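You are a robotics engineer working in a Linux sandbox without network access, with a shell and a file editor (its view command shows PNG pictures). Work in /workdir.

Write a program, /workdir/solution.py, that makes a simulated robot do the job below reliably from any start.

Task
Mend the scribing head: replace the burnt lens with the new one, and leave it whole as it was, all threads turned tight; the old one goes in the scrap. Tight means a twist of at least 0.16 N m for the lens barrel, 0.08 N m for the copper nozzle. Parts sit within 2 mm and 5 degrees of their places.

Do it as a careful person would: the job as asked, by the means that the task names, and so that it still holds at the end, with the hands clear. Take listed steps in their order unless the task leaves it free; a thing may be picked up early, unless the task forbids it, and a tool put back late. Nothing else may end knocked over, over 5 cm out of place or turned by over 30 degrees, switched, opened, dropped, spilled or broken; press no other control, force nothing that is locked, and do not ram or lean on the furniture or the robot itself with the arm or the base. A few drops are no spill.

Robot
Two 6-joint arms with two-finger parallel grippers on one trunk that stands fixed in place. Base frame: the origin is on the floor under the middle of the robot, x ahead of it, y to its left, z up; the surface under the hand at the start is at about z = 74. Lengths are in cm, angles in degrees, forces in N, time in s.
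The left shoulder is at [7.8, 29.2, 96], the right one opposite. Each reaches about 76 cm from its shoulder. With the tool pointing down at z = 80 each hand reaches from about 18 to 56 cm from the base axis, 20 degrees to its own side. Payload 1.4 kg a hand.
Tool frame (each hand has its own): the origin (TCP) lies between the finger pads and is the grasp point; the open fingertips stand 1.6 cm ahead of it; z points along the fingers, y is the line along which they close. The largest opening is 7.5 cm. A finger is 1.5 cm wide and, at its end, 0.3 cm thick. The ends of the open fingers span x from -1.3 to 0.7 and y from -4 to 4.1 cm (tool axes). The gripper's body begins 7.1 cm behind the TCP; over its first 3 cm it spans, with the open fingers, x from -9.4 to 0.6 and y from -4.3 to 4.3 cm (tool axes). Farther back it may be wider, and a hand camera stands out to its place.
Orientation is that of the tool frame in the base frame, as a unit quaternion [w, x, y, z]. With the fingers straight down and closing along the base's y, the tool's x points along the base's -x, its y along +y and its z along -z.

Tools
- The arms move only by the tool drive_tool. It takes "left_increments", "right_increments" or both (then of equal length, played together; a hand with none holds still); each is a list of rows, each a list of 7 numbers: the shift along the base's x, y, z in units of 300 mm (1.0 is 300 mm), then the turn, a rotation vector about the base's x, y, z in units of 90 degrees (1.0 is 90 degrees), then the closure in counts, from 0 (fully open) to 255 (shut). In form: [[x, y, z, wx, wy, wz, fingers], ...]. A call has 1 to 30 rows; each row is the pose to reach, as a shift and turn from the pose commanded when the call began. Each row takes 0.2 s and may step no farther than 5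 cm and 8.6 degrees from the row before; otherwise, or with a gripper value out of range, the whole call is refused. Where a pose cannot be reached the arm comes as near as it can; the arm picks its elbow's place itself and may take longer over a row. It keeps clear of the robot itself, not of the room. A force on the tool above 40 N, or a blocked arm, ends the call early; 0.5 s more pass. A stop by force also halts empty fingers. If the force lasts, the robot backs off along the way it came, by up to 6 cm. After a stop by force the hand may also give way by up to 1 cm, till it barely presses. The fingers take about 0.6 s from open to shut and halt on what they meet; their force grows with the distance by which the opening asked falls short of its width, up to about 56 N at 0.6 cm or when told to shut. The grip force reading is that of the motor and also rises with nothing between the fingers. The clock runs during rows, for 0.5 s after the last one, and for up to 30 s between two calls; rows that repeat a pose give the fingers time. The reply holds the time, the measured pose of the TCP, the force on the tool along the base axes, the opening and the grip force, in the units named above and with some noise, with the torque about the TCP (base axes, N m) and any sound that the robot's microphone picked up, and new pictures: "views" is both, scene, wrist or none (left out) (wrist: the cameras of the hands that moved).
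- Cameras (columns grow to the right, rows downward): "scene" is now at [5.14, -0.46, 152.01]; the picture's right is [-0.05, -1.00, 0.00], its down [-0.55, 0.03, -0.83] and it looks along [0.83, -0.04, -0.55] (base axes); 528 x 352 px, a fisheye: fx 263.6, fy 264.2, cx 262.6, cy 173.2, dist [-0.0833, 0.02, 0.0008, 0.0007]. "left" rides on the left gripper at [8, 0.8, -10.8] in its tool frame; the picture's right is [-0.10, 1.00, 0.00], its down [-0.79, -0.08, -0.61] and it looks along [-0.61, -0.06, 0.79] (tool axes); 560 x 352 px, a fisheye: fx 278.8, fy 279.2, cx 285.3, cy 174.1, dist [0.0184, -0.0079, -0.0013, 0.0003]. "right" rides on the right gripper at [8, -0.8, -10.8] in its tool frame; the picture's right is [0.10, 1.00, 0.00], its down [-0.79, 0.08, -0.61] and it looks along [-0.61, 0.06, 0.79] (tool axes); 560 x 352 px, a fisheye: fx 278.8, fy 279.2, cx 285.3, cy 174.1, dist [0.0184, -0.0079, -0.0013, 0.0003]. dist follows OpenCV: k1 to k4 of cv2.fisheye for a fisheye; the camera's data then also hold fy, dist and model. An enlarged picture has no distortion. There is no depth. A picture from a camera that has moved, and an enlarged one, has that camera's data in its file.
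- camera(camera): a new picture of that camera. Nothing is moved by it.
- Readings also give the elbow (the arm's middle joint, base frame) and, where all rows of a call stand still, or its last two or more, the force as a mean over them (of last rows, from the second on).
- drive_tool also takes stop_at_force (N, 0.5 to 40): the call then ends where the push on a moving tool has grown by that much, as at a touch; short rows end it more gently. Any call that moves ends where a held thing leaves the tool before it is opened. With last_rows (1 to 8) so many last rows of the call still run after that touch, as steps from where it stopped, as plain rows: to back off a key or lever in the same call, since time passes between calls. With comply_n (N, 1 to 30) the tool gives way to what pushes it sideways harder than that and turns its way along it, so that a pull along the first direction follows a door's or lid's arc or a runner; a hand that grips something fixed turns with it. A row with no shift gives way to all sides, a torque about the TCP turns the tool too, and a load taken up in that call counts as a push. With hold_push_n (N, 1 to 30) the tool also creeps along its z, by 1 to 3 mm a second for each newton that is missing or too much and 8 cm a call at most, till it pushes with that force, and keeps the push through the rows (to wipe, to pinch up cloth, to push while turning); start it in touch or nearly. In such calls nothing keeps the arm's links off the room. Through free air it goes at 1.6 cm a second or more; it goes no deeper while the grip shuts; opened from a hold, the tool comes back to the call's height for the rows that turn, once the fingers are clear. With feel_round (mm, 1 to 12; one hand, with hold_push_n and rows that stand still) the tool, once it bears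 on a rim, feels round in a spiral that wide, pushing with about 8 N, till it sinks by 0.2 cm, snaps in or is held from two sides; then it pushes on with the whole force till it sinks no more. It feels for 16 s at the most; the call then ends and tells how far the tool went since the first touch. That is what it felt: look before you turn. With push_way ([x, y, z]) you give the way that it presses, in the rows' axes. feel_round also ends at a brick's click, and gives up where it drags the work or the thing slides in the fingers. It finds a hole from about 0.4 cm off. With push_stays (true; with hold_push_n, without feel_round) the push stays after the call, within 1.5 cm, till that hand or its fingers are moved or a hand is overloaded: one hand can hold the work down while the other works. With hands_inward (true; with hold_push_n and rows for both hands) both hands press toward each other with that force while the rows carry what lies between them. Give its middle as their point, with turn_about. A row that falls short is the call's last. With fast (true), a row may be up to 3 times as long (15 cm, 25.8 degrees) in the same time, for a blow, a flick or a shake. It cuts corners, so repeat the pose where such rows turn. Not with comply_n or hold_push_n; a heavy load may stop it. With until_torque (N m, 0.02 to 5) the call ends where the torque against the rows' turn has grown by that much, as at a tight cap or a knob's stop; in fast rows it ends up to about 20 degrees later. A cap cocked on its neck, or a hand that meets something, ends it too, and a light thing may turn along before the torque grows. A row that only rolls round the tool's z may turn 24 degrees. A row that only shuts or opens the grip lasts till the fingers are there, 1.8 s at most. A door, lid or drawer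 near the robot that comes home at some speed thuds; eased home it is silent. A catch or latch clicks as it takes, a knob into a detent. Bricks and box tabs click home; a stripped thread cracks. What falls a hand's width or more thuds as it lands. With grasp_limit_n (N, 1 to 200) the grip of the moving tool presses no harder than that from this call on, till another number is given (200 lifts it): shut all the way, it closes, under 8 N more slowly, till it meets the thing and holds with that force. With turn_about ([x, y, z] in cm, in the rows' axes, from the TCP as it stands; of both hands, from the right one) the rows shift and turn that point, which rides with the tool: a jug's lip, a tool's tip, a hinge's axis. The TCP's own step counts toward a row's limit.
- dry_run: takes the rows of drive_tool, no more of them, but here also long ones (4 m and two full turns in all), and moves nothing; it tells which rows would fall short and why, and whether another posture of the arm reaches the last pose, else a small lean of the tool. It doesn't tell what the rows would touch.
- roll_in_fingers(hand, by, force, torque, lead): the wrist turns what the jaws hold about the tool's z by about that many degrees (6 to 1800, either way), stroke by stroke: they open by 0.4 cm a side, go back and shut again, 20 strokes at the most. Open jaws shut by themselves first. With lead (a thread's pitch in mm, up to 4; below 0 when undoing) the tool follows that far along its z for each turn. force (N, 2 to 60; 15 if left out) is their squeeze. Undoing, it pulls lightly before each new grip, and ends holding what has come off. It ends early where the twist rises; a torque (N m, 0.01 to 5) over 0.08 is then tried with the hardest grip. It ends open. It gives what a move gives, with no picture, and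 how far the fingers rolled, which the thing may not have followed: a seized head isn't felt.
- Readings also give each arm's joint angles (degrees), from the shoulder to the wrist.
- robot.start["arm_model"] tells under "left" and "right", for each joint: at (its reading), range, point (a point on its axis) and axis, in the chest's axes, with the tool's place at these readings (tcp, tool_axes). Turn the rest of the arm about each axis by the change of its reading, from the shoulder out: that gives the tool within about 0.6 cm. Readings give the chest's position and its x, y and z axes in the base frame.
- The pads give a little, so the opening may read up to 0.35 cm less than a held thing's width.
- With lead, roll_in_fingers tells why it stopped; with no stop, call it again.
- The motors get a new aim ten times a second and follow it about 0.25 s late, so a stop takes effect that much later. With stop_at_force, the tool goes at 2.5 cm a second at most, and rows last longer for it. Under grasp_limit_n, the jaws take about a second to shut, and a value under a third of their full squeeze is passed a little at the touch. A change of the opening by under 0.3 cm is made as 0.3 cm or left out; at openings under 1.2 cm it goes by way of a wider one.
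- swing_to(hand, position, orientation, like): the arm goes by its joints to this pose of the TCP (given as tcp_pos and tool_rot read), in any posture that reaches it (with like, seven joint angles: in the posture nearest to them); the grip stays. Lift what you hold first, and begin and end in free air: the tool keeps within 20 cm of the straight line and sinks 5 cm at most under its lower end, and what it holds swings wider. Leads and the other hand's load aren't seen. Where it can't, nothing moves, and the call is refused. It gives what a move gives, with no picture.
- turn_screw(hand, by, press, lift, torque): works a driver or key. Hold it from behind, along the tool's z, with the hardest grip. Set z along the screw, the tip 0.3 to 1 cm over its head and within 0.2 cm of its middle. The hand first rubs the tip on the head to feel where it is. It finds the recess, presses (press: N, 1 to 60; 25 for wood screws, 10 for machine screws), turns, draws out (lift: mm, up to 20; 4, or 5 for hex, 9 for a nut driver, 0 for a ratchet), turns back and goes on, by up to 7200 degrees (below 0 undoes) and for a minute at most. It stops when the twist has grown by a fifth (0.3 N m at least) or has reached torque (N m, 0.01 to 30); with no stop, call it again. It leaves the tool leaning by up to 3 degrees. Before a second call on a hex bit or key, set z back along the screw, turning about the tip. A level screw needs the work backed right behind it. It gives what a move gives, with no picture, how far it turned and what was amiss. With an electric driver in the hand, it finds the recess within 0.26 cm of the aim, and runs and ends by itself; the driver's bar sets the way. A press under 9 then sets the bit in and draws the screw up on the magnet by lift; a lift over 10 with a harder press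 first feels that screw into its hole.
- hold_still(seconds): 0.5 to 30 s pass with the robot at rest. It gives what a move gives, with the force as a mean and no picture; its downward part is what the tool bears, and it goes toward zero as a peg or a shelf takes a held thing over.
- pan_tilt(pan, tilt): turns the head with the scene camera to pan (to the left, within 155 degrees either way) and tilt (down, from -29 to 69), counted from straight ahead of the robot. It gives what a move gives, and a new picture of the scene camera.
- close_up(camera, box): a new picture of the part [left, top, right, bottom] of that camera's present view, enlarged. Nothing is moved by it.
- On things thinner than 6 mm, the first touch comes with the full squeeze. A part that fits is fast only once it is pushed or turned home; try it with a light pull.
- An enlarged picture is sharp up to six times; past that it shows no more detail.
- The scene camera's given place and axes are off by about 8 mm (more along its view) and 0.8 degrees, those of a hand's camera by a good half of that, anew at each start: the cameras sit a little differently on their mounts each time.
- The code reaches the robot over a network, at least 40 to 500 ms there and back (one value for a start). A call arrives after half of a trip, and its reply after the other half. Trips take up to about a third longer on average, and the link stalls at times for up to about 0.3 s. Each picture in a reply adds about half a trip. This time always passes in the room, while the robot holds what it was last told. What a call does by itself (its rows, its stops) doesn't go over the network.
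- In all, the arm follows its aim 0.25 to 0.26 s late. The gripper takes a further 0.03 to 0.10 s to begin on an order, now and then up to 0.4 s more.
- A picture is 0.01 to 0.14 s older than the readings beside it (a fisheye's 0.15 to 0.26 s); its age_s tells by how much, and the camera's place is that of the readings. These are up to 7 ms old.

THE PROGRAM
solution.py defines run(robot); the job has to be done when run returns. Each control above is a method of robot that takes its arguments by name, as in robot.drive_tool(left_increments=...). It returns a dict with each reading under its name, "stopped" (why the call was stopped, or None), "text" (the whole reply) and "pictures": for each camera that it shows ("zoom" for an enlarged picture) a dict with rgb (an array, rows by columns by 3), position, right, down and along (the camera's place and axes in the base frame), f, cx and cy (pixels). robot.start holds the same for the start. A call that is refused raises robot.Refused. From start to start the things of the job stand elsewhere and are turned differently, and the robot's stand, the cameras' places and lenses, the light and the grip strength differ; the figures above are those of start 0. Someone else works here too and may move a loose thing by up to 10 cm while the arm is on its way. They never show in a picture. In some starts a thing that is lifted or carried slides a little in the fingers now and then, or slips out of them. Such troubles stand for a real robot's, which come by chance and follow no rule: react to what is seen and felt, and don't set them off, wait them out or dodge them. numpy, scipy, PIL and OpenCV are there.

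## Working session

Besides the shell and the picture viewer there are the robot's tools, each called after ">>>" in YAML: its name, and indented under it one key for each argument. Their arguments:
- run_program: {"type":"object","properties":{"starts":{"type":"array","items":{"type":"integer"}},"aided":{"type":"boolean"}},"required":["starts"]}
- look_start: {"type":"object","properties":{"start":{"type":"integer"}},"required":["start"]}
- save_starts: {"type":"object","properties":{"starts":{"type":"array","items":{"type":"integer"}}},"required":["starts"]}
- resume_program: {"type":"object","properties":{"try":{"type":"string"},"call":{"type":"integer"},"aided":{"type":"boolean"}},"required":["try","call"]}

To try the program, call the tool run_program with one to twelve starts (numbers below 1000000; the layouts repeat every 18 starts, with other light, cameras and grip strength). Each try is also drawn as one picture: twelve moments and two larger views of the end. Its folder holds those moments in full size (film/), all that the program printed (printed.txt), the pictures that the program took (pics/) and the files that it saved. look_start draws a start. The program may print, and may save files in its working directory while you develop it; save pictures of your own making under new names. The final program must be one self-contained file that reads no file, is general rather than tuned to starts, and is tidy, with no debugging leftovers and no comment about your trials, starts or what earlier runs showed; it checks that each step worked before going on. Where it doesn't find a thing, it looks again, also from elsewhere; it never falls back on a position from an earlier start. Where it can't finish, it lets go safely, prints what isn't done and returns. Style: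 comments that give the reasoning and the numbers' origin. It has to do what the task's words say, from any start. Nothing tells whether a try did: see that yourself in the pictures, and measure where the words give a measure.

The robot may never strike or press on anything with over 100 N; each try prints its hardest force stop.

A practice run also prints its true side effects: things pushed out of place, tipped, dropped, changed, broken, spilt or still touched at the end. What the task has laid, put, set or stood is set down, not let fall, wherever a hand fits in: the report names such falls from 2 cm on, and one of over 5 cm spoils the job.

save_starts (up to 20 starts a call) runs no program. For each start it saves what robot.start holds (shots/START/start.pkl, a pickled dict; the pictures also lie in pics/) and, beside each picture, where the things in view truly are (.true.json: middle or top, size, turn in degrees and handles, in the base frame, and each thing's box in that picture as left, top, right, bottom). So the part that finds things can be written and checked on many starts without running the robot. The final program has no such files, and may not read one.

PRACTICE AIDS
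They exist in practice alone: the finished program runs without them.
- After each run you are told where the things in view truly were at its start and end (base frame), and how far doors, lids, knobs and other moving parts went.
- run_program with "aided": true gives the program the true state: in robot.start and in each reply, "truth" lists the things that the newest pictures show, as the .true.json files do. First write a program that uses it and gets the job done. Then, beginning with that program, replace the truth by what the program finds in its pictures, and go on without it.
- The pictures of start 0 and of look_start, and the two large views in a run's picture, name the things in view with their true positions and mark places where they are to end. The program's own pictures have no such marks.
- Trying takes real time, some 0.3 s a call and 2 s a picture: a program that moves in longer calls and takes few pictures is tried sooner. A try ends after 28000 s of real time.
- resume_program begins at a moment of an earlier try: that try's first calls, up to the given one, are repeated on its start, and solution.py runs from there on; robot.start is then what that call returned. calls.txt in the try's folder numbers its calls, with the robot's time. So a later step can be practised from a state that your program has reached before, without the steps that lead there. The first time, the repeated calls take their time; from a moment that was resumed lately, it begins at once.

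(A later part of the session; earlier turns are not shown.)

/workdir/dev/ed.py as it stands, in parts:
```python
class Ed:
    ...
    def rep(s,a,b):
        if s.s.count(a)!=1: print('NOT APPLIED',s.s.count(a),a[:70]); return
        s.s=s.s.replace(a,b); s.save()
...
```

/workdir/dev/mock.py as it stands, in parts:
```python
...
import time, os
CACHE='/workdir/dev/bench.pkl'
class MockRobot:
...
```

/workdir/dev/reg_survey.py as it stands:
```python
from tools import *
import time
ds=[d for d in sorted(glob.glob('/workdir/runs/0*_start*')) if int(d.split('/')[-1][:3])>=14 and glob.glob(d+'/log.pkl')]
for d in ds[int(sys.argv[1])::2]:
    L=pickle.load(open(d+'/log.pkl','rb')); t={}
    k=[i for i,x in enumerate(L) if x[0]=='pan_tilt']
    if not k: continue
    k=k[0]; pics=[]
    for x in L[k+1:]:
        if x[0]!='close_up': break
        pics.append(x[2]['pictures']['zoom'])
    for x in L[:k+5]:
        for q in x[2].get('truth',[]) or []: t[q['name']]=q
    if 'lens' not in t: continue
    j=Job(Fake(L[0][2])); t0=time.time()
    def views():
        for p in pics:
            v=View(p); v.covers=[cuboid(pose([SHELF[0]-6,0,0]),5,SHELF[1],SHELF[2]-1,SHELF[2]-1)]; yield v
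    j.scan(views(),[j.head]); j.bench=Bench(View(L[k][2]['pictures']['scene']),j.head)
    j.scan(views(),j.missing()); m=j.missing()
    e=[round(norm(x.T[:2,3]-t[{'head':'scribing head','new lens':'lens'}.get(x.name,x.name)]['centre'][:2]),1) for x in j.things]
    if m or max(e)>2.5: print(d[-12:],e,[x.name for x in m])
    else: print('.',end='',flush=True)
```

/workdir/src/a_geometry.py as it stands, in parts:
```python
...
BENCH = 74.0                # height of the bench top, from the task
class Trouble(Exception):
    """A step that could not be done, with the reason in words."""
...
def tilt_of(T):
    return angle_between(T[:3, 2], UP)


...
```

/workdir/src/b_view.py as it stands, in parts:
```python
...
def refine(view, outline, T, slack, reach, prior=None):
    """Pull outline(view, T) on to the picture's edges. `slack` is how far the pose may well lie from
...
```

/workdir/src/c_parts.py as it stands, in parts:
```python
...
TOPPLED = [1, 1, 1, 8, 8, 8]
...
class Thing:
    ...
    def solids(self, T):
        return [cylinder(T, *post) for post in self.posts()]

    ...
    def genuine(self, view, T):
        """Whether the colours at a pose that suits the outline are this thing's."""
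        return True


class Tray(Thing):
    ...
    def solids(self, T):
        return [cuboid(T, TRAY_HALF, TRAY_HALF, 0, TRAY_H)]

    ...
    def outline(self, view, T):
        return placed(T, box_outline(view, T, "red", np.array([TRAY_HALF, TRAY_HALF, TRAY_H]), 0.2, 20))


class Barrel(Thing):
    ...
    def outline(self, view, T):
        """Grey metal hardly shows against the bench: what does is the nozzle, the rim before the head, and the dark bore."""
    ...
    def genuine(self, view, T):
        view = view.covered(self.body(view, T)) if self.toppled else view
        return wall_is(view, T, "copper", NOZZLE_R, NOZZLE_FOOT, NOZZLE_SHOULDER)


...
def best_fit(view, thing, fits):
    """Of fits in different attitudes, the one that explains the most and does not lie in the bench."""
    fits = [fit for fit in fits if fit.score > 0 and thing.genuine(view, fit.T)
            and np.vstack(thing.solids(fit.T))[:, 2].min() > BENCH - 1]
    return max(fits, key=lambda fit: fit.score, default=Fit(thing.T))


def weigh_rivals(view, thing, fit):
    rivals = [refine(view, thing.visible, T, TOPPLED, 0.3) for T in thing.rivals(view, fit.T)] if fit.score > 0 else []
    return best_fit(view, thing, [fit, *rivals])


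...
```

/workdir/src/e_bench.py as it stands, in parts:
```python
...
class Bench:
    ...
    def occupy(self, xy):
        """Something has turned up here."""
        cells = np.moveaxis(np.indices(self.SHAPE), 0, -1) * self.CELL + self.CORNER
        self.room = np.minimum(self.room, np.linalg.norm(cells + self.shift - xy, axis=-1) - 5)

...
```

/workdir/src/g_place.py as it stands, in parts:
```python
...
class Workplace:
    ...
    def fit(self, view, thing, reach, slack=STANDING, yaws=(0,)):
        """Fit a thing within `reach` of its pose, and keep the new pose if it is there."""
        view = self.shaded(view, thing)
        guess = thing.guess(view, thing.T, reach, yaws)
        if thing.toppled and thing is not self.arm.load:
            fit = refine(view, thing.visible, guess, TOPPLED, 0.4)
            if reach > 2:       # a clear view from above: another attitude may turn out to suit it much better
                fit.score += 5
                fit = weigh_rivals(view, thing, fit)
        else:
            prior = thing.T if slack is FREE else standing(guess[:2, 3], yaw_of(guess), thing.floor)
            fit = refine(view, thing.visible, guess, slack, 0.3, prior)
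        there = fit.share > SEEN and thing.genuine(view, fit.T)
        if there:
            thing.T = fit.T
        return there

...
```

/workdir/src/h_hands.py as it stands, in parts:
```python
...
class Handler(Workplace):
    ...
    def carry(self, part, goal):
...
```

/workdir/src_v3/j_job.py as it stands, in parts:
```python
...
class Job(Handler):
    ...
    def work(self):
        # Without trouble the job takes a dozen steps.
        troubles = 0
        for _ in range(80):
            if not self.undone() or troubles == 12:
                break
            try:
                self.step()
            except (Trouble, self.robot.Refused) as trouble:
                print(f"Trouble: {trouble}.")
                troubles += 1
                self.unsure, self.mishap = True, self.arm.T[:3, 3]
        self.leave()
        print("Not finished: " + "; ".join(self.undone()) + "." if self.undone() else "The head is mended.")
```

```bash
cd /workdir; cat src/j_job.py src/z_run.py; cat dev/mk.sh dev/r1.py
```

```text
# ---------------------------------------------------------------- the job

class Job(Handler):
    """Each step is chosen from where the parts are known to be. So after any trouble it is enough to
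    empty the hand and see anew where they are."""

    WHOLE = [NEW, *ABOVE_LENS]

    def __init__(self, robot):
        super().__init__(robot)
        self.barrel = Barrel()
        self.head, self.tray = Head([BURNT, *ABOVE_LENS], self.barrel), Tray()
        self.unsure = False     # whether the head has to be inspected
        self.mishap = None      # where the hand was at the last trouble

    # -- knowing where things are

    def survey(self):
        """Find the head and map the bench round it, then the other things, and learn the nearer arm's errors."""
        def side_views():
            for arm in self.arms:
                self.arm = arm
                self.stand_back(inward=65)
                view = arm.glance()
                self.stand_back()
                yield view

        for arm in self.arms:
            self.arm = arm
            self.stand_back()
        self.overview = View(self.robot.pan_tilt(pan=0, tilt=62)["pictures"]["scene"])
        first, second = itertools.tee(self.scene_views())
        if not self.scan(itertools.chain(first, side_views()), [self.head]):
            raise Trouble("the head is nowhere to be seen")
        self.bench = Bench(self.overview, self.head)
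        self.scan(second, self.missing())
        self.arm = min(self.arms, key=lambda arm: arm.distance(self.head.T[:3, 3]))

    def missing(self):
        """The things whose place is not known. Rings come as all the piles that they might form, the tallest first."""
        piles = {(lens, *ABOVE_LENS)[low:high] for lens in (BURNT, NEW) for low, high in itertools.combinations(range(5), 2)}
        things = [self.tray, self.barrel, *map(Pile, sorted(piles, key=lambda rings: (-len(rings), rings)))]
        return [thing for thing in things if not any(known.holds(thing) for known in self.things)]

    def find_missing(self):
        if self.scan(self.all_views(self.mishap), self.missing(), self.mishap):
            return
        if not any(thing.toppled for thing in self.things):
            self.fallen = True
            raise Trouble(f"the {self.missing()[-1].name} is nowhere to be seen")
        self.tidy()     # it may lie under one of the others

    def tidy(self):
        """Stand up the handiest of the fallen parts that have no other on them."""
        def cost(part):
            return self.nested(part, part.height + 0.7), self.best_carry(part, self.arm)[0]

        self.carry(min((thing for thing in self.things if thing.toppled), key=cost), self.arm)

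    def inspect(self):
        """See what is on the head: a part that was lost may have landed there, or one may have been knocked off."""
        head = self.head
        rings, barrel = head.rings, head.barrel
        lost = [thing.rings for thing in self.missing() if thing.rings and (thing.rings[0] in ABOVE_LENS) == bool(rings)]
        self.barrel.toppled &= self.barrel in self.things
        states = [(rings, self.barrel)] * (self.barrel not in self.things)
        states += [(rings + more, None) for more in lost] + [(rings[:count], None) for count in range(len(rings), -1, -1)]
        for side in (0.5, 0.2, 0.8):
            head.barrel = self.barrel       # the picture has to hold the tallest that the head may be
            self.face(head, side=side)
            view = self.look(head, margin=1.5)
            for head.rings, head.barrel in states:
                if self.check_head(view):
                    self.unsure = False
                    return
            head.rings, head.barrel = rings, barrel
            self.seek(head)
        raise Trouble("the head can't be seen clearly")

    # -- the threads

    def wrench(self, thread, sense):
        self.use(min(self.arms, key=lambda arm: arm.distance(self.head.T[:3, 3]) - 6 * (arm is self.arm)))
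        return Wrench(self, thread, sense)

    def unscrew(self):
        """Breaking the thread loose takes 0.25 N m, turning it on 0.05. It is turned 70 degrees beyond its end."""
        thread = self.head.thread
        wrench = self.wrench(thread, 1)
        for strokes in range(20):
            wrench.grip()
            if not strokes:
                wrench.stroke(30, 18, 5)
            wrench.stroke(THREAD + 70 - thread.undone, 11)
            last = thread.undone > THREAD + 50
            wrench.release(wrench.middle if last else wrench.ends[0])
            if last and thread.undone > THREAD + 30:
                return wrench.leave()
        raise Trouble("the barrel does not come loose")

    def tighten(self, thread):
        """Run a thread down by count, and feel for its seat over the last 50 degrees."""
        head, wrench = self.head, self.wrench(thread, -1)
        for _ in range(20):
            wrench.grip()
            if thread.undone > 51:
                wrench.stroke(thread.undone - 50, 11, until_torque=0.35)
            tight = wrench.room > 1 and wrench.twist()
            wrench.release(wrench.middle if tight else wrench.ends[0])
            if tight and thread.undone > 200:
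                # That far from home, the barrel has jammed: it has to come off and go on anew.
                head.askew = True
                return wrench.leave()
            if tight and abs(head.dragged) > 12:
                # The whole head is turned back as it stood, with its weight off the bench, and tried again.
                wrench.grip()
                wrench.stroke(head.dragged, -3, 5)
                wrench.release(wrench.middle)
            elif tight:
                thread.tight = True
                return wrench.leave()
            elif thread.undone < -720:
                break
        raise Trouble(f"the {thread.name} does not come tight")

    # -- the order of work

    def scrapped(self):
        return self.tray in self.things and any(
            BURNT in thing.rings and np.abs(apply(inv(self.tray.T), thing.T[:3, 3])[:2]).max() < TRAY_HALF - 1
            for thing in self.things)

    def undone(self):
        head = self.head
        return [words for words, done in (
            ("the new lens is not in the head", NEW in head.rings),
            ("the head is not whole", head.rings == self.WHOLE and head.barrel and not head.askew),
            ("the threads are not tight", head.thread.tight and head.nozzle.tight),
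            ("the burnt lens has not been seen in the scrap", self.scrapped())) if not done]

    def step(self):
        """Do the next thing that is to be done."""
        arm, head = self.arm, self.head
        right = next((level for level, ring in enumerate(head.rings) if ring != self.WHOLE[level]), len(head.rings))
        if not self.bench:
            self.survey()
        elif arm.load:
            self.set_down(arm.load, arm)
        elif arm is not self.calibrated:
            self.calibrate(head)
        elif self.unsure:
            self.withdraw()
            self.inspect()
        elif self.missing():
            self.find_missing()
        elif any(thing.toppled for thing in self.things):
            self.tidy()
        elif head.barrel and (head.askew or right < len(self.WHOLE)):
            head.thread.tight = False
            if head.thread.undone < THREAD:
                self.unscrew()
            else:
                self.unsure = head.askew
                self.carry(self.barrel, arm)
        elif head.askew:
            self.unsure = True
            self.carry(Pile(head.rings[-1:]), arm)
        elif right < len(head.rings):
            # The rings are lifted off the burnt lens only on the bench. There it slides aside if they
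            # rub on it, while in the collar it would be tipped out.
            self.carry(Pile(head.rings[right:]), arm)
        elif right < len(self.WHOLE):
            rings = self.owner(Pile([self.WHOLE[right]])).rings
            self.carry(Pile(rings[rings.index(self.WHOLE[right]):]), head)
        elif not head.barrel:
            head.thread.undone = THREAD
            self.carry(self.barrel, head)
        elif not (head.thread.tight and head.nozzle.tight):
            self.tighten(head.nozzle if head.thread.tight else head.thread)
        else:
            self.carry(Pile([BURNT]), self.tray)

    def leave(self):
        """Set down what may still be held, at worst right where the hand is, and take the hand away."""
        arm, troubles = self.arm, (Trouble, self.robot.Refused)
        with contextlib.suppress(*troubles):
            if arm.load:
                self.set_down(arm.load, arm)
        with contextlib.suppress(*troubles):
            if arm.load:
                arm.move(lifted(arm.aim, BENCH - 0.5 - (arm.T @ arm.load.hold)[2, 3]), 0.4, stop_at_force=10)
        for act in (self.withdraw, self.stand_back):
            with contextlib.suppress(*troubles):
                act()

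    def work(self):
        # Without trouble the job takes a dozen steps; a pile that has fallen apart adds some thirty.
        troubles = 0
        for _ in range(120):
            if not self.undone() or troubles == 20:
                break
            try:
                self.step()
            except (Trouble, self.robot.Refused) as trouble:
                print(f"Trouble: {trouble}.")
                troubles += 1
                self.unsure, self.mishap = True, self.arm.T[:3, 3]
                self.fallen |= isinstance(trouble, Slip)
        self.leave()
        print("Not finished: " + "; ".join(self.undone()) + "." if self.undone() else "The head is mended.")


def run(robot):
    Job(robot).work()
#!/bin/bash
# usage: mk.sh experiment.py
cd /workdir; cat src/[a-y]_*.py dev/dbg.py "$@" > solution.py; python3 -c "import ast;ast.parse(open('/workdir/solution.py').read())"
def run(robot):
    traced(robot,lambda robot:Job(robot).work())
```

```bash
cd /workdir; cat > /tmp/e1.py <<'EOF'
import sys
sys.path.insert(0,'/workdir/dev')
from ed import Ed
e=Ed('c_parts.py')
e.rep('''    """Of fits in different attitudes, the one that explains the most and does not lie in the bench."""
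    fits = [fit for fit in fits if fit.score > 0 and thing.genuine(view, fit.T)
            and np.vstack(thing.solids(fit.T))[:, 2].min() > BENCH - 1]
''','''    """Of fits in different attitudes, the one that explains the most and neither lies in the bench nor floats over it."""
    fits = [fit for fit in fits if fit.score > 0 and thing.genuine(view, fit.T)
            and -1 < np.vstack(thing.solids(fit.T))[:, 2].min() - BENCH < 3]
''')
e.rep('''def weigh_rivals(view, thing, fit):
    rivals = [refine(view, thing.visible, T, TOPPLED, 0.3) for T in thing.rivals(view, fit.T)] if fit.score > 0 else []
    return best_fit(view, thing, [fit, *rivals])
''','''def weigh_rivals(view, thing, fit, share=0.0):
    """The best of a fit and of those of its rivals that show this share of their outline."""
    rivals = [refine(view, thing.visible, T, TOPPLED, 0.3) for T in thing.rivals(view, fit.T)] if fit.score > 0 else []
    return best_fit(view, thing, [fit, *(rival for rival in rivals if rival.share > share)])
''')
e=Ed('g_place.py')
e.rep('fit = weigh_rivals(view, thing, fit)','fit = weigh_rivals(view, thing, fit, thing.sure)')
e=Ed('j_job.py')
e.rep('''        self.carry(min((thing for thing in self.things if thing.toppled), key=cost), self.arm)
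''','''        part = min((thing for thing in self.things if thing.toppled), key=cost)
        was = part.centre
        self.carry(part, self.arm)
        if part.toppled and tilt_of(part.T) > 135:
            self.bench.occupy(was[:2])      # so that it is not carried to and fro
            raise Trouble(f"the {part.name} is still upside down")
''')
e.rep('for _ in range(120):','for _ in range(80):')
e.rep('troubles == 20','troubles == 16')
EOF
python3 /tmp/e1.py; cat dev/ed.py; cd dev; export OMP_NUM_THREADS=1; (time python3 mock.py q 0 1 2 3 4 5 6 7 8 > /tmp/mq0.txt 2>&1) 2>&1 | grep real & (time python3 mock.py q 9 10 11 12 13 14 15 16 17 > /tmp/mq1.txt 2>&1) 2>&1 | grep real; wait; cat /tmp/mq0.txt /tmp/mq1.txt | cut -c1-200
```

```text
class Ed:
    def __init__(s,name): s.f='/workdir/src/'+name; s.s=open(s.f).read()
    def rep(s,a,b):
        if s.s.count(a)!=1: print('NOT APPLIED',s.s.count(a),a[:70]); return
        s.s=s.s.replace(a,b); s.save()
    def between(s,a,b,new):
        i=s.s.index(a); j=s.s.index(b,i) if b else len(s.s); s.s=s.s[:i]+new+s.s[j:]; s.save()
    def save(s): open(s.f,'w').write(s.s)
real	2m30.280s
real	2m31.463s
The head is mended.
0 left ok 20s rows 936 calls 134 looks 57 
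The head is mended.
1 right ok 17s rows 944 calls 131 looks 56 
The head is mended.
2 right ok 13s rows 923 calls 131 looks 56 
The head is mended.
3 right ok 15s rows 942 calls 134 looks 57 
The head is mended.
4 right ok 17s rows 982 calls 131 looks 56 
The head is mended.
5 left ok 16s rows 917 calls 131 looks 56 
The head is mended.
6 left ok 14s rows 915 calls 134 looks 57 
The head is mended.
7 left ok 16s rows 932 calls 131 looks 56 
The head is mended.
8 right ok 20s rows 978 calls 134 looks 57 
The head is mended.
9 right ok 20s rows 1019 calls 143 looks 61 
The head is mended.
10 right ok 19s rows 934 calls 131 looks 56 
The head is mended.
11 right ok 13s rows 938 calls 131 looks 56 
The head is mended.
12 right ok 15s rows 928 calls 131 looks 56 
The head is mended.
13 left ok 12s rows 917 calls 131 looks 56 
The head is mended.
14 right ok 15s rows 938 calls 131 looks 56 
The head is mended.
15 right ok 20s rows 975 calls 131 looks 56 
The head is mended.
16 right ok 18s rows 937 calls 131 looks 56 
The head is mended.
17 right ok 18s rows 911 calls 131 looks 56 
```

```bash
cd /workdir; cat dev/dbg.py; cat dev/trace.py; cat dev/brief.sh; cd dev; export OMP_NUM_THREADS=1; (python3 reg_survey.py 0 > /tmp/rs0.txt 2>&1 &  python3 reg_survey.py 1 > /tmp/rs1.txt 2>&1; wait); tail -n 30 /tmp/rs0.txt /tmp/rs1.txt | cut -c1-160
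```

```text
# ---- development only
import pickle, time
np.set_printoptions(suppress=True, linewidth=200, precision=2)
LOG=[]
class Spy:
    def __init__(s, robot, run=None, upto=0):
        import glob
        s._old=pickle.load(open(glob.glob(f'/workdir/runs/{run:03d}_*/log.pkl')[0],'rb'))[:upto+1] if run else []
        s._r=robot; s.start=s._old[0][2] if run else robot.start; s.Refused=robot.Refused; s.last=s.start; s.truth={}
        s._note('start',{},s.start)
    def _note(s,n,k,r):
        LOG.append((n,k,r)); s.last=r
        for t in r.get('truth',[]) or []: s.truth[t['name']]=t
    def __getattr__(s,n):
        f=getattr(s._r,n)
        def call(**k):
            if len(LOG)<len(s._old):
                assert s._old[len(LOG)][0]==n,(len(LOG),n,s._old[len(LOG)][0])
                r=s._old[len(LOG)][2]
            else: r=f(**k)
            s._note(n,k,r); return r
        return call
def save(): pickle.dump(LOG,open('log.pkl','wb'))
def show(arm,tag=''):
    r=arm.reply
    extra=[l for l in r['text'].split('\n') if l and not l.startswith(('left','right','chest','head pan','clock'))]
    print(f"[{len(LOG)-1}] {tag} t {r['clock']} T {arm.T[:3,3]} hd {heading_of(arm.T):.1f} lag {gap(arm.read,arm.command)} F {arm.force} M {arm.moment} open {arm.opening} g {r[arm.side+'_grip_force']} stop {r['stopped']} {extra or ''}")
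def tr(robot,*names):
    for k,t in robot.truth.items():
        if any(n in k for n in names) and 'centre' in t: print('     TRUE',k,t['centre'],t['size'],'yaw',t['yaw'],'tilt',t['tilt'],t['foot_top_z'])
# ---- development tracing
import functools, traceback, sys
DBG=open('dbg.txt','w',buffering=1); DEPTH=[0]; SPY=[None]
def say(*a): print(f'{len(LOG)-1:4d}'+' '*(1+DEPTH[0]),*a,file=DBG)
def _nm(a): return ' '.join(x.name for x in a if hasattr(x,'name'))
def _wrap(cls,name,after=None,quiet=False):
    f=getattr(cls,name)
    def g(self,*a,**k):
        if not quiet: say(name,_nm(a),'t',SPY[0].last.get('clock')); DEPTH[0]+=1
        try: r=f(self,*a,**k)
        except Trouble as e:
            if not quiet: say('!!',e)
            raise
        finally:
            if not quiet: DEPTH[0]-=1
        if after: after(self,r,*a,**k)
        return r
    setattr(cls,name,g)
def _truth(job,*a,**k):
    say('  TRUE','; '.join(f"{n.split()[-1] if 'barrel' in n or 'head' in n else n.split()[0]} {t['centre']} y{t['yaw']:.0f} t{t['tilt']}" for n,t in SPY[0].truth.items() if 'centre' in t and any(w in n for w in('head','lens','ring','window')) and 'coaster' not in n))
_refine=refine; LASTFIT=[None]
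def refine(*a,**k):
    LASTFIT[0]=_refine(*a,**k); return LASTFIT[0]
_best_fit=best_fit; LASTBEST=[None]
def best_fit(*a,**k):
    LASTBEST[0]=_best_fit(*a,**k); return LASTBEST[0]
_fit=Workplace.fit; FITS=[]
def fit(self,view,thing,reach,*a,**k):
    T0=thing.T; r=_fit(self,view,thing,reach,*a,**k); f=LASTFIT[0]
    if thing.toppled and thing is not self.arm.load and reach>2: f=LASTBEST[0]
    v=self.shaded(view,thing)
    say('fit',thing.name,f'{f.share:.2f}','d',gap(f.T,T0),'at',f.T[:3,3],*(('genuine',thing.genuine(v,f.T)) if isinstance(thing,Pile) else ()))
    FITS.append((len(LOG)-1,thing.name,f.share,v.T,thing.visible(v,f.T),f.T,T0,v.covers,(list(thing.rings),bool(getattr(thing,'barrel',0))),getattr(thing,'rim',0)))
    return r
Workplace.fit=fit
def _sent(arm,r,rows,**k):
    if r or 'short' in arm.reply['text'] or 'sound' in arm.reply['text'] or 'heard' in arm.reply['text']: say('TEXT',[l for l in arm.reply['text'].split('\n') if l and not l.startswith(('left_','right_','chest','head pan','clock','left joints','right joints'))])
_wrap(Arm,'send',_sent,True)
def _followed(arm,r,poses,**k):
    if norm(gap(arm.read,arm.command)[:3])>0.3 or abs(arm.force[2])>3.5 or abs(arm.moment[2])>0.12 or k.get('rest',1)>1 or r: say('lag',gap(arm.read,arm.command),'F',arm.force,'M',arm.moment[2],'hd',round(heading_of(arm.T),1),'z',arm.T[2,3].round(2))
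_wrap(Arm,'follow',_followed,True)
_wrap(Arm,'squeeze',lambda arm,r,*a:say('squeeze',a,r,arm.opening),True)
_wrap(Arm,'find_fingers',lambda arm,r:say('fingers',r,arm.mount_error),True)
_wrap(Arm,'learn',lambda arm,r,v,f,s:say('learn',f'{f.share:.2f}',s,'pred',gap(r,f.T),'at',r[:3,3],'trust',arm.trust),True)
_wrap(Planner,'route',lambda p,r,goal,step:say('route',len(r),'to',goal[:3,3],'hd',round(heading_of(goal)),'lean',round(angle_between(goal[:3,2],-UP)),'clear',p.clearance(r).min().round(1)),True)
_wrap(Wrench,'release',lambda w,r,h:say('release: undone',round(w.thread.undone),'dragged',round(w.head.dragged),'k',w.stiffness),True)
_wrap(Wrench,'twist',lambda w,r:say('twist',r,'undone',round(w.thread.undone)),True)
_wrap(Job,'came_along',lambda j,r,o,p:say('along',r),True)
_wrap(Job,'off_seat',lambda j,r,p:say('off',r),True)
_wrap(Job,'check_head',lambda j,r,v:say('check',r,[x[:3] for x in j.head.rings],bool(j.head.barrel),'askew',j.head.askew),True)
_wrap(Workplace,'spot',lambda j,r,v,t,n:r and say('spot',t.name,len(t.rings),t.centre.round(1),'axis',t.T[:3,2].round(2),'toppled',t.toppled),True)
_wrap(Workplace,'scan',lambda j,r,v,things,*a:say('scan',r,[(t.name,len(t.rings),t.T[:3,3].round(1).tolist()) for t in things if t in j.things]),True)
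for _n in 'survey calibrate seek pick set_down put_on unscrew tighten inspect find_missing leave make_room'.split():
    if hasattr(Job,_n): _wrap(Job,_n,None if _n in('seek','calibrate','pick') else _truth)
def traced(robot,main,**k):
    robot=SPY[0]=Spy(robot,**k)
    try: main(robot)
    except Exception: 
        print('FAILED',traceback.format_exc().strip().split('\n')[-1][-150:]); say(' < '.join(f'{f.name}:{f.lineno}' for f in traceback.extract_tb(sys.exc_info()[2])[::-1] if f.name!='g'),sys.exc_info()[1])
    finally: save(); pickle.dump(FITS,open('fits.pkl','wb'))
#!/bin/bash
# usage: brief.sh RUNDIR : the trace without the head's inspection
sed -n '/RESUMED/,$p' /workdir/runs/$1/dbg.txt | grep -vE " lag |fit head|check |inspect|scan |  off " | sed -E 's/head \[[^]]*\] y[-0-9]* t[0-9]*; //; s/ t None//; s/ genuine / g/; s/  +/ /g; s/\[ /[/g' | cut -c1-${2:-230}
==> /tmp/rs0.txt <==
./014_start31 [1.2, 1.3] ['new lens']
..........................
==> /tmp/rs1.txt <==
../014_start34 [0.3, 0.3] ['scrap tray']
.........../020_start73 [2.5, 3.2, 2.6] []
......021_start113 [2.7, 3.0, 2.9] []
.../029_start73 [2.5, 3.2, 2.6] []
.
```

```bash
cd /workdir; cp -r src src_v4; dev/mk.sh dev/trace.py dev/r1.py
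```

```text
(no output)
```

>>> run_program:
  starts: [120,121,122,123,124,125,126,127,128,129,130,131]
  aided: true

```text
start 120: the program ran to its end; ended at 515 s after 259 calls; force stops 0; side effects: none; picture: runs/032_start120/film.png
truly, at the start (base frame, cm): scribing head middle [45.1, -10.0, 76.6], turned -49.0 degrees; lens middle [53.4, 10.2, 74.9], turned 139.0 degrees; lens barrel middle [45.1, -10.0, 82.7], turned -49.0 degrees; copper nozzle middle [45.1, -10.0, 87.5], turned -49.0 degrees; scrap top [41.2, 12.0, 74.4], turned 95.0 degrees; scrap tray middle [41.2, 12.0, 75.1], turned -85.0 degrees; lens coaster middle [48.5, -21.0, 74.3], turned -90.0 degrees; leaflet middle [65.9, -0.8, 88.3], turned -91.0 degrees; green hose plug middle [36.1, 43.3, 74.7], turned -180.0 degrees; red hose plug middle [40.3, 41.8, 74.7], turned -180.0 degrees
truly, at the end (base frame, cm): scribing head middle [45.1, -10.0, 76.6], turned -51.0 degrees; lens middle [45.1, -10.0, 79.7], turned 132.0 degrees; lens barrel middle [45.1, -10.0, 82.7], turned 12.0 degrees; copper nozzle middle [45.1, -10.0, 87.5], turned 12.0 degrees; burnt lens middle [39.2, 12.2, 75.3], turned -24.0 degrees; scrap top [41.2, 12.0, 74.4], turned 95.0 degrees; green hose plug middle [36.1, 43.3, 74.7], turned -180.0 degrees; red hose plug middle [40.3, 41.8, 74.7], turned -180.0 degrees; yellow hose plug middle [44.5, 43.3, 74.7], turned -180.0 degrees; white hose plug middle [48.7, 41.8, 74.7], turned -180.0 degrees; blue hose plug middle [52.9, 43.3, 74.7], turned -180.0 degrees; lens coaster middle [48.5, -21.0, 74.3], turned -90.0 degrees; scrap tray middle [41.2, 12.0, 75.1], turned -85.0 degrees
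The head is mended.

start 121: the program ran to its end; ended at 466 s after 258 calls; force stops 0; side effects: none; picture: runs/032_start121/film.png
truly, at the start (base frame, cm): scribing head middle [38.0, 7.0, 76.6], turned -39.0 degrees; lens middle [24.9, 1.4, 74.9], turned -162.0 degrees; lens barrel middle [38.0, 7.0, 82.7], turned -39.0 degrees; copper nozzle middle [38.0, 7.0, 87.5], turned -39.0 degrees; scrap top [39.4, 24.3, 74.4], turned 85.0 degrees; scrap tray middle [39.4, 24.3, 75.1], turned -95.0 degrees; lens coaster middle [38.5, -16.0, 74.3], turned -90.0 degrees; leaflet middle [56.2, -0.8, 88.3], turned -92.0 degrees; red hose plug middle [30.3, 46.8, 74.7], turned -180.0 degrees; white hose plug middle [38.7, 46.8, 74.7], turned -180.0 degrees; yellow hose plug middle [34.5, 48.3, 74.7], turned -180.0 degrees; green hose plug middle [26.1, 48.3, 74.7], turned -180.0 degrees; blue hose plug middle [42.9, 48.3, 74.7], turned -180.0 degrees
truly, at the end (base frame, cm): scribing head middle [38.2, 7.2, 76.6], turned -37.0 degrees; lens middle [38.2, 7.1, 79.7], turned -143.0 degrees; lens barrel middle [38.2, 7.2, 82.7], turned 36.0 degrees; copper nozzle middle [38.2, 7.2, 87.5], turned 36.0 degrees; burnt lens middle [39.9, 24.3, 75.3], turned 23.0 degrees; scrap top [39.4, 24.3, 74.4], turned 85.0 degrees; red hose plug middle [30.3, 46.8, 74.7], turned -180.0 degrees; green hose plug middle [26.1, 48.3, 74.7], turned -180.0 degrees; yellow hose plug middle [34.5, 48.3, 74.7], turned -180.0 degrees; white hose plug middle [38.7, 46.8, 74.7], turned -180.0 degrees; blue hose plug middle [42.9, 48.3, 74.7], turned -180.0 degrees; scrap tray middle [39.4, 24.3, 75.1], turned -95.0 degrees; lens coaster middle [38.5, -16.0,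 74.3], turned -90.0 degrees
The head is mended.

start 122: the program ran to its end; ended at 435 s after 263 calls; force stops 0; side effects: none; picture: runs/032_start122/film.png
truly, at the start (base frame, cm): scribing head middle [36.8, -19.8, 76.6], turned -87.0 degrees; lens middle [48.7, -11.0, 74.9], turned 36.0 degrees; lens barrel middle [36.8, -19.8, 82.7], turned -87.0 degrees; copper nozzle middle [36.8, -19.8, 87.5], turned -87.0 degrees; scrap top [38.4, 7.7, 74.4], turned 87.0 degrees; green hose plug middle [31.1, 33.3, 74.7], turned -180.0 degrees; red hose plug middle [35.3, 31.8, 74.7], turned -180.0 degrees; yellow hose plug middle [39.5, 33.3, 74.7], turned -180.0 degrees; white hose plug middle [43.7, 31.8, 74.7], turned -180.0 degrees; lens coaster middle [43.5, -31.0, 74.3], turned -90.0 degrees; blue hose plug middle [47.9, 33.3, 74.7], turned -180.0 degrees; scrap tray middle [38.4, 7.7, 75.1], turned -93.0 degrees; leaflet middle [61.1, -15.1, 88.3], turned -89.0 degrees
truly, at the end (base frame, cm): scribing head middle [37.0, -19.7, 76.6], turned -85.0 degrees; lens middle [37.0, -19.7, 79.7], turned 32.0 degrees; lens barrel middle [37.0, -19.7, 82.7], turned -24.0 degrees; copper nozzle middle [37.0, -19.7, 87.5], turned -24.0 degrees; burnt lens middle [38.3, 7.7, 75.3], turned -37.0 degrees; scrap top [38.4, 7.7, 74.4], turned 87.0 degrees; green hose plug middle [31.1, 33.3, 74.7], turned -180.0 degrees; red hose plug middle [35.3, 31.8, 74.7], turned -180.0 degrees; yellow hose plug middle [39.5, 33.3, 74.7], turned -180.0 degrees; lens coaster middle [43.5, -31.0, 74.3], turned -90.0 degrees; white hose plug middle [43.7, 31.8, 74.7], turned -180.0 degrees; blue hose plug middle [47.9, 33.3, 74.7], turned -180.0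 degrees; scrap tray middle [38.4, 7.7, 75.1], turned -93.0 degrees; leaflet middle [61.1, -15.1, 88.3], turned -89.0 degrees
The head is mended.

start 123: the program ran to its end; ended at 517 s after 283 calls; force stops 0; side effects: none; picture: runs/032_start123/film.png
truly, at the start (base frame, cm): scribing head middle [43.0, -10.3, 76.6], turned -94.0 degrees; lens middle [51.0, -4.2, 74.9], turned 161.0 degrees; lens barrel middle [43.0, -10.3, 82.7], turned -94.0 degrees; copper nozzle middle [43.0, -10.3, 87.5], turned -94.0 degrees; scrap top [49.7, 13.7, 74.4], turned 91.0 degrees; lens coaster middle [53.5, -26.0, 74.3], turned -90.0 degrees; scrap tray middle [49.7, 13.7, 75.1], turned -89.0 degrees; green hose plug middle [41.1, 38.3, 74.7], turned -180.0 degrees; red hose plug middle [45.3, 36.8, 74.7], turned -180.0 degrees
truly, at the end (base frame, cm): scribing head middle [43.2, -10.3, 76.6], turned -98.0 degrees; lens middle [43.2, -10.3, 79.7], turned -180.0 degrees; lens barrel middle [43.2, -10.3, 82.7], turned -26.0 degrees; copper nozzle middle [43.2, -10.3, 87.5], turned -26.0 degrees; burnt lens middle [49.8, 14.0, 75.3], turned -77.0 degrees; scrap top [49.7, 13.8, 74.4], turned 91.0 degrees; green hose plug middle [41.1, 38.3, 74.7], turned -180.0 degrees; red hose plug middle [45.3, 36.8, 74.7], turned -180.0 degrees; yellow hose plug middle [49.5, 38.3, 74.7], turned -180.0 degrees; white hose plug middle [53.7, 36.8, 74.7], turned -180.0 degrees; lens coaster middle [53.5, -26.0, 74.3], turned -90.0 degrees; blue hose plug middle [57.9, 38.3, 74.7], turned -180.0 degrees; scrap tray middle [49.7, 13.8, 75.1], turned -89.0 degrees
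The head is mended.

start 124: the program ran to its end; ended at 425 s after 264 calls; force stops 0; side effects: none; picture: runs/032_start124/film.png
truly, at the start (base frame, cm): scribing head middle [31.0, -11.5, 76.6], turned -19.0 degrees; lens middle [30.7, -22.6, 74.9], turned -145.0 degrees; lens barrel middle [31.0, -11.5, 82.7], turned -19.0 degrees; copper nozzle middle [31.0, -11.5, 87.5], turned -19.0 degrees; scrap top [32.3, 6.4, 74.4], turned -143.0 degrees; lens coaster middle [38.5, -21.0, 74.3], turned -90.0 degrees; red hose plug middle [30.3, 41.8, 74.7], turned -180.0 degrees; yellow hose plug middle [34.5, 43.3, 74.7], turned -180.0 degrees; green hose plug middle [26.1, 43.3, 74.7], turned -180.0 degrees; white hose plug middle [38.7, 41.8, 74.7], turned -180.0 degrees; blue hose plug middle [42.9, 43.3, 74.7], turned -180.0 degrees; scrap tray middle [32.3, 6.4, 75.1], turned 37.0 degrees; leaflet middle [55.0, 0.6, 88.3], turned -89.0 degrees
truly, at the end (base frame, cm): scribing head middle [31.1, -11.3, 76.6], turned -21.0 degrees; lens middle [31.1, -11.3, 79.7], turned -160.0 degrees; lens barrel middle [31.1, -11.3, 82.7], turned 46.0 degrees; copper nozzle middle [31.1, -11.3, 87.5], turned 46.0 degrees; burnt lens middle [32.2, 6.3, 75.3], turned 1.0 degrees; scrap top [32.3, 6.4, 74.4], turned -143.0 degrees; red hose plug middle [30.3, 41.8, 74.7], turned -180.0 degrees; green hose plug middle [26.1, 43.3, 74.7], turned -180.0 degrees; yellow hose plug middle [34.5, 43.3, 74.7], turned -180.0 degrees; white hose plug middle [38.7, 41.8, 74.7], turned -180.0 degrees; blue hose plug middle [42.9, 43.3, 74.7], turned -180.0 degrees; lens coaster middle [38.5, -21.0, 74.3], turned -90.0 degrees; scrap tray middle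 [32.3, 6.4, 75.1], turned 37.0 degrees
The head is mended.

start 125: the program ran to its end; ended at 494 s after 289 calls; force stops 0; side effects: none; picture: runs/032_start125/film.png
truly, at the start (base frame, cm): scribing head middle [40.5, -20.9, 76.6], turned -79.0 degrees; lens middle [47.5, -5.4, 74.9], turned -73.0 degrees; lens barrel middle [40.5, -20.9, 82.7], turned -79.0 degrees; copper nozzle middle [40.5, -20.9, 87.5], turned -79.0 degrees; scrap top [41.4, 6.1, 74.4], turned 107.0 degrees; green hose plug middle [36.1, 33.3, 74.7], turned -180.0 degrees; red hose plug middle [40.3, 31.8, 74.7], turned -180.0 degrees; yellow hose plug middle [44.5, 33.3, 74.7], turned -180.0 degrees; white hose plug middle [48.7, 31.8, 74.7], turned -180.0 degrees; blue hose plug middle [52.9, 33.3, 74.7], turned -180.0 degrees; lens coaster middle [48.5, -31.0, 74.3], turned -90.0 degrees; scrap tray middle [41.4, 6.1, 75.1], turned -73.0 degrees
truly, at the end (base frame, cm): scribing head middle [40.5, -20.8, 76.6], turned -80.0 degrees; lens middle [40.5, -20.8, 79.7], turned -90.0 degrees; lens barrel middle [40.5, -20.8, 82.7], turned -4.0 degrees; copper nozzle middle [40.5, -20.8, 87.5], turned -4.0 degrees; burnt lens middle [41.5, 5.9, 75.3], turned -48.0 degrees; scrap top [41.4, 6.1, 74.4], turned 107.0 degrees; green hose plug middle [36.1, 33.3, 74.7], turned -180.0 degrees; red hose plug middle [40.3, 31.8, 74.7], turned -180.0 degrees; yellow hose plug middle [44.5, 33.3, 74.7], turned -180.0 degrees; lens coaster middle [48.5, -31.0, 74.3], turned -90.0 degrees; white hose plug middle [48.7, 31.8, 74.7], turned -180.0 degrees; blue hose plug middle [52.9, 33.3, 74.7], turned -180.0 degrees; scrap tray middle [41.4, 6.1, 75.1],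 turned -73.0 degrees
The head is mended.

start 126: the program ran to its end; ended at 423 s after 263 calls; force stops 0; side effects: none; picture: runs/032_start126/film.png
truly, at the start (base frame, cm): scribing head middle [46.8, 2.8, 76.6], turned -51.0 degrees; lens middle [47.1, -7.6, 74.9], turned -57.0 degrees; lens barrel middle [46.8, 2.8, 82.7], turned -51.0 degrees; copper nozzle middle [46.8, 2.8, 87.5], turned -51.0 degrees; scrap top [48.6, 22.3, 74.4], turned 54.0 degrees; scrap tray middle [48.6, 22.3, 75.1], turned -126.0 degrees; lens coaster middle [48.5, -16.0, 74.3], turned -90.0 degrees; leaflet middle [67.0, 1.0, 88.3], turned -90.0 degrees; red hose plug middle [40.3, 46.8, 74.7], turned -180.0 degrees; green hose plug middle [36.1, 48.3, 74.7], turned -180.0 degrees
truly, at the end (base frame, cm): scribing head middle [47.1, 2.6, 76.6], turned -52.0 degrees; lens middle [47.1, 2.6, 79.7], turned -35.0 degrees; lens barrel middle [47.1, 2.6, 82.7], turned 6.0 degrees; copper nozzle middle [47.1, 2.6, 87.5], turned 6.0 degrees; burnt lens middle [48.8, 22.2, 75.3], turned -25.0 degrees; scrap top [48.6, 22.3, 74.4], turned 54.0 degrees; green hose plug middle [36.1, 48.3, 74.7], turned -180.0 degrees; red hose plug middle [40.3, 46.8, 74.7], turned -180.0 degrees; yellow hose plug middle [44.5, 48.3, 74.7], turned -180.0 degrees; white hose plug middle [48.7, 46.8, 74.7], turned -180.0 degrees; scrap tray middle [48.6, 22.3, 75.1], turned -126.0 degrees; blue hose plug middle [52.9, 48.3, 74.7], turned -180.0 degrees; lens coaster middle [48.5, -16.0, 74.3], turned -90.0 degrees
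The head is mended.

start 127: the program ran to its end; ended at 462 s after 275 calls; force stops 0; side effects: none; picture: runs/032_start127/film.png
truly, at the start (base frame, cm): scribing head middle [33.2, -6.2, 76.6], turned -47.0 degrees; lens middle [50.5, -28.8, 74.9], turned 18.0 degrees; lens barrel middle [33.2, -6.2, 82.7], turned -47.0 degrees; copper nozzle middle [33.2, -6.2, 87.5], turned -47.0 degrees; scrap top [40.7, 15.5, 74.4], turned 96.0 degrees; lens coaster middle [43.5, -21.0, 74.3], turned -90.0 degrees; scrap tray middle [40.7, 15.5, 75.1], turned -84.0 degrees; leaflet middle [61.4, -0.3, 88.3], turned -88.0 degrees; red hose plug middle [35.3, 41.8, 74.7], turned -180.0 degrees
truly, at the end (base frame, cm): scribing head middle [33.2, -6.1, 76.6], turned -49.0 degrees; lens middle [33.2, -6.2, 79.7], turned 56.0 degrees; lens barrel middle [33.2, -6.1, 82.7], turned 23.0 degrees; copper nozzle middle [33.2, -6.1, 87.5], turned 23.0 degrees; burnt lens middle [40.9, 15.3, 75.3], turned -44.0 degrees; scrap top [40.7, 15.6, 74.4], turned 96.0 degrees; green hose plug middle [31.1, 43.3, 74.7], turned -180.0 degrees; red hose plug middle [35.3, 41.8, 74.7], turned -180.0 degrees; yellow hose plug middle [39.5, 43.3, 74.7], turned -180.0 degrees; white hose plug middle [43.7, 41.8, 74.7], turned -180.0 degrees; blue hose plug middle [47.9, 43.3, 74.7], turned -180.0 degrees; lens coaster middle [43.5, -21.0, 74.3], turned -90.0 degrees; scrap tray middle [40.7, 15.6, 75.1], turned -84.0 degrees
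The head is mended.

start 128: the program ran to its end; ended at 582 s after 327 calls; force stops 0; side effects: none; picture: runs/032_start128/film.png
truly, at the start (base frame, cm): scribing head middle [40.4, -15.5, 76.6], turned -141.0 degrees; lens middle [36.5, -33.1, 74.9], turned 148.0 degrees; lens barrel middle [40.4, -15.5, 82.7], turned -141.0 degrees; copper nozzle middle [40.4, -15.5, 87.5], turned -141.0 degrees; scrap top [42.3, 2.1, 74.4], turned 108.0 degrees; lens coaster middle [43.5, -26.0, 74.3], turned -90.0 degrees; scrap tray middle [42.3, 2.1, 75.1], turned -72.0 degrees; leaflet middle [60.5, -12.2, 88.3], turned -94.0 degrees; red hose plug middle [35.3, 36.8, 74.7], turned -180.0 degrees; green hose plug middle [31.1, 38.3, 74.7], turned -180.0 degrees; yellow hose plug middle [39.5, 38.3, 74.7], turned -180.0 degrees; white hose plug middle [43.7, 36.8, 74.7], turned -180.0 degrees
truly, at the end (base frame, cm): scribing head middle [40.6, -15.5, 76.6], turned -145.0 degrees; lens middle [40.5, -15.5, 79.7], turned 172.0 degrees; lens barrel middle [40.6, -15.5, 82.7], turned -85.0 degrees; copper nozzle middle [40.6, -15.5, 87.5], turned -85.0 degrees; burnt lens middle [42.3, 2.1, 75.3], turned -123.0 degrees; scrap top [42.3, 2.1, 74.4], turned 108.0 degrees; green hose plug middle [31.1, 38.3, 74.7], turned -180.0 degrees; red hose plug middle [35.3, 36.8, 74.7], turned -180.0 degrees; yellow hose plug middle [39.5, 38.3, 74.7], turned -180.0 degrees; white hose plug middle [43.7, 36.8, 74.7], turned -180.0 degrees; blue hose plug middle [47.9, 38.3, 74.7], turned -180.0 degrees; lens coaster middle [43.5, -26.0, 74.3], turned -90.0 degrees
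Trouble: the fingers can't be brought round the barrel.
Trouble: the fingers can't be brought round the barrel.
The head is mended.

start 129: the program ran to its end; ended at 515 s after 291 calls; force stops 0; side effects: none; picture: runs/032_start129/film.png
truly, at the start (base frame, cm): scribing head middle [47.1, -8.3, 76.6], turned -146.0 degrees; lens middle [52.9, -21.8, 74.9], turned 159.0 degrees; lens barrel middle [47.1, -8.3, 82.7], turned -146.0 degrees; copper nozzle middle [47.1, -8.3, 87.5], turned -146.0 degrees; scrap top [45.8, 7.3, 74.4], turned 116.0 degrees; scrap tray middle [45.8, 7.3, 75.1], turned -64.0 degrees; lens coaster middle [48.5, -31.0, 74.3], turned -90.0 degrees; leaflet middle [66.3, -14.3, 88.3], turned -91.0 degrees; green hose plug middle [36.1, 33.3, 74.7], turned -180.0 degrees; red hose plug middle [40.3, 31.8, 74.7], turned -180.0 degrees; yellow hose plug middle [44.5, 33.3, 74.7], turned -180.0 degrees; white hose plug middle [48.7, 31.8, 74.7], turned -180.0 degrees
truly, at the end (base frame, cm): scribing head middle [47.2, -8.0, 76.6], turned -148.0 degrees; lens middle [47.3, -8.0, 79.7], turned -178.0 degrees; lens barrel middle [47.2, -8.0, 82.7], turned -85.0 degrees; copper nozzle middle [47.2, -8.0, 87.5], turned -85.0 degrees; burnt lens middle [43.9, 6.5, 75.3], turned -126.0 degrees; scrap top [45.8, 7.3, 74.4], turned 116.0 degrees; green hose plug middle [36.1, 33.3, 74.7], turned -180.0 degrees; red hose plug middle [40.3, 31.8, 74.7], turned -180.0 degrees; yellow hose plug middle [44.5, 33.3, 74.7], turned -180.0 degrees; lens coaster middle [48.5, -31.0, 74.3], turned -90.0 degrees; white hose plug middle [48.7, 31.8, 74.7], turned -180.0 degrees; blue hose plug middle [52.9, 33.3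, 74.7], turned -180.0 degrees; scrap tray middle [45.8, 7.3, 75.1], turned -64.0 degrees
The head is mended.

start 130: the program ran to its end; ended at 463 s after 288 calls; force stops 0; side effects: none; picture: runs/032_start130/film.png
truly, at the start (base frame, cm): scribing head middle [26.5, -18.7, 76.6], turned -86.0 degrees; lens middle [42.3, -16.5, 74.9], turned -119.0 degrees; lens barrel middle [26.5, -18.7, 82.7], turned -86.0 degrees; copper nozzle middle [26.5, -18.7, 87.5], turned -86.0 degrees; scrap top [34.1, 7.9, 74.4], turned 85.0 degrees; red hose plug middle [30.3, 36.8, 74.7], turned -180.0 degrees; yellow hose plug middle [34.5, 38.3, 74.7], turned -180.0 degrees; green hose plug middle [26.1, 38.3, 74.7], turned -180.0 degrees; white hose plug middle [38.7, 36.8, 74.7], turned -180.0 degrees; lens coaster middle [38.5, -26.0, 74.3], turned -90.0 degrees; blue hose plug middle [42.9, 38.3, 74.7], turned -180.0 degrees; scrap tray middle [34.1, 7.9, 75.1], turned -95.0 degrees; leaflet middle [55.8, -13.0, 88.3], turned -91.0 degrees
truly, at the end (base frame, cm): scribing head middle [26.6, -18.7, 76.6], turned -87.0 degrees; lens middle [26.6, -18.8, 79.7], turned -79.0 degrees; lens barrel middle [26.6, -18.7, 82.7], turned -63.0 degrees; copper nozzle middle [26.6, -18.7, 87.5], turned -63.0 degrees; burnt lens middle [34.1, 8.0, 75.3], turned -77.0 degrees; scrap top [34.1, 7.9, 74.4], turned 85.0 degrees; green hose plug middle [26.1, 38.3, 74.7], turned -180.0 degrees; red hose plug middle [30.3, 36.8, 74.7], turned -180.0 degrees; yellow hose plug middle [34.5, 38.3, 74.7], turned -180.0 degrees; white hose plug middle [38.7, 36.8, 74.7], turned -180.0 degrees; blue hose plug middle [42.9, 38.3, 74.7], turned -180.0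 degrees; lens coaster middle [38.5, -26.0, 74.3], turned -90.0 degrees; leaflet middle [55.8, -13.0, 88.3], turned -91.0 degrees; scrap tray middle [34.1, 7.9, 75.1], turned -95.0 degrees
The head is mended.

start 131: the program ran to its end; ended at 473 s after 286 calls; force stops 0; side effects: none; picture: runs/032_start131/film.png
truly, at the start (base frame, cm): scribing head middle [29.6, 8.6, 76.6], turned -17.0 degrees; lens middle [32.1, 23.0, 74.9], turned -17.0 degrees; lens barrel middle [29.6, 8.6, 82.7], turned -17.0 degrees; copper nozzle middle [29.6, 8.6, 87.5], turned -17.0 degrees; scrap top [22.0, 39.6, 74.4], turned 131.0 degrees; leaflet middle [51.5, 27.9, 88.3], turned -45.0 degrees; scrap tray middle [22.0, 39.6, 75.1], turned -49.0 degrees; lens coaster middle [45.6, 8.8, 74.3], turned -45.0 degrees; white hose plug middle [1.4, 53.4, 74.7], turned -135.0 degrees; blue hose plug middle [3.3, 57.4, 74.7], turned -135.0 degrees
truly, at the end (base frame, cm): scribing head middle [29.9, 8.5, 76.6], turned -16.0 degrees; lens middle [29.9, 8.5, 79.7], turned -31.0 degrees; lens barrel middle [29.9, 8.5, 82.7], turned 51.0 degrees; copper nozzle middle [29.9, 8.5, 87.5], turned 51.0 degrees; burnt lens middle [23.4, 38.2, 75.3], turned 117.0 degrees; scrap top [22.0, 39.6, 74.4], turned 131.0 degrees; scrap tray middle [22.0, 39.6, 75.1], turned -49.0 degrees; leaflet middle [51.5, 27.9, 88.3], turned -45.0 degrees; white hose plug middle [1.4, 53.4, 74.7], turned -135.0 degrees; blue hose plug middle [3.3, 57.4, 74.7], turned -135.0 degrees; yellow hose plug middle [-2.6, 51.5, 74.7], turned -135.0 degrees; lens coaster middle [45.6, 8.8, 74.3], turned -45.0 degrees
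The head is mended.
```

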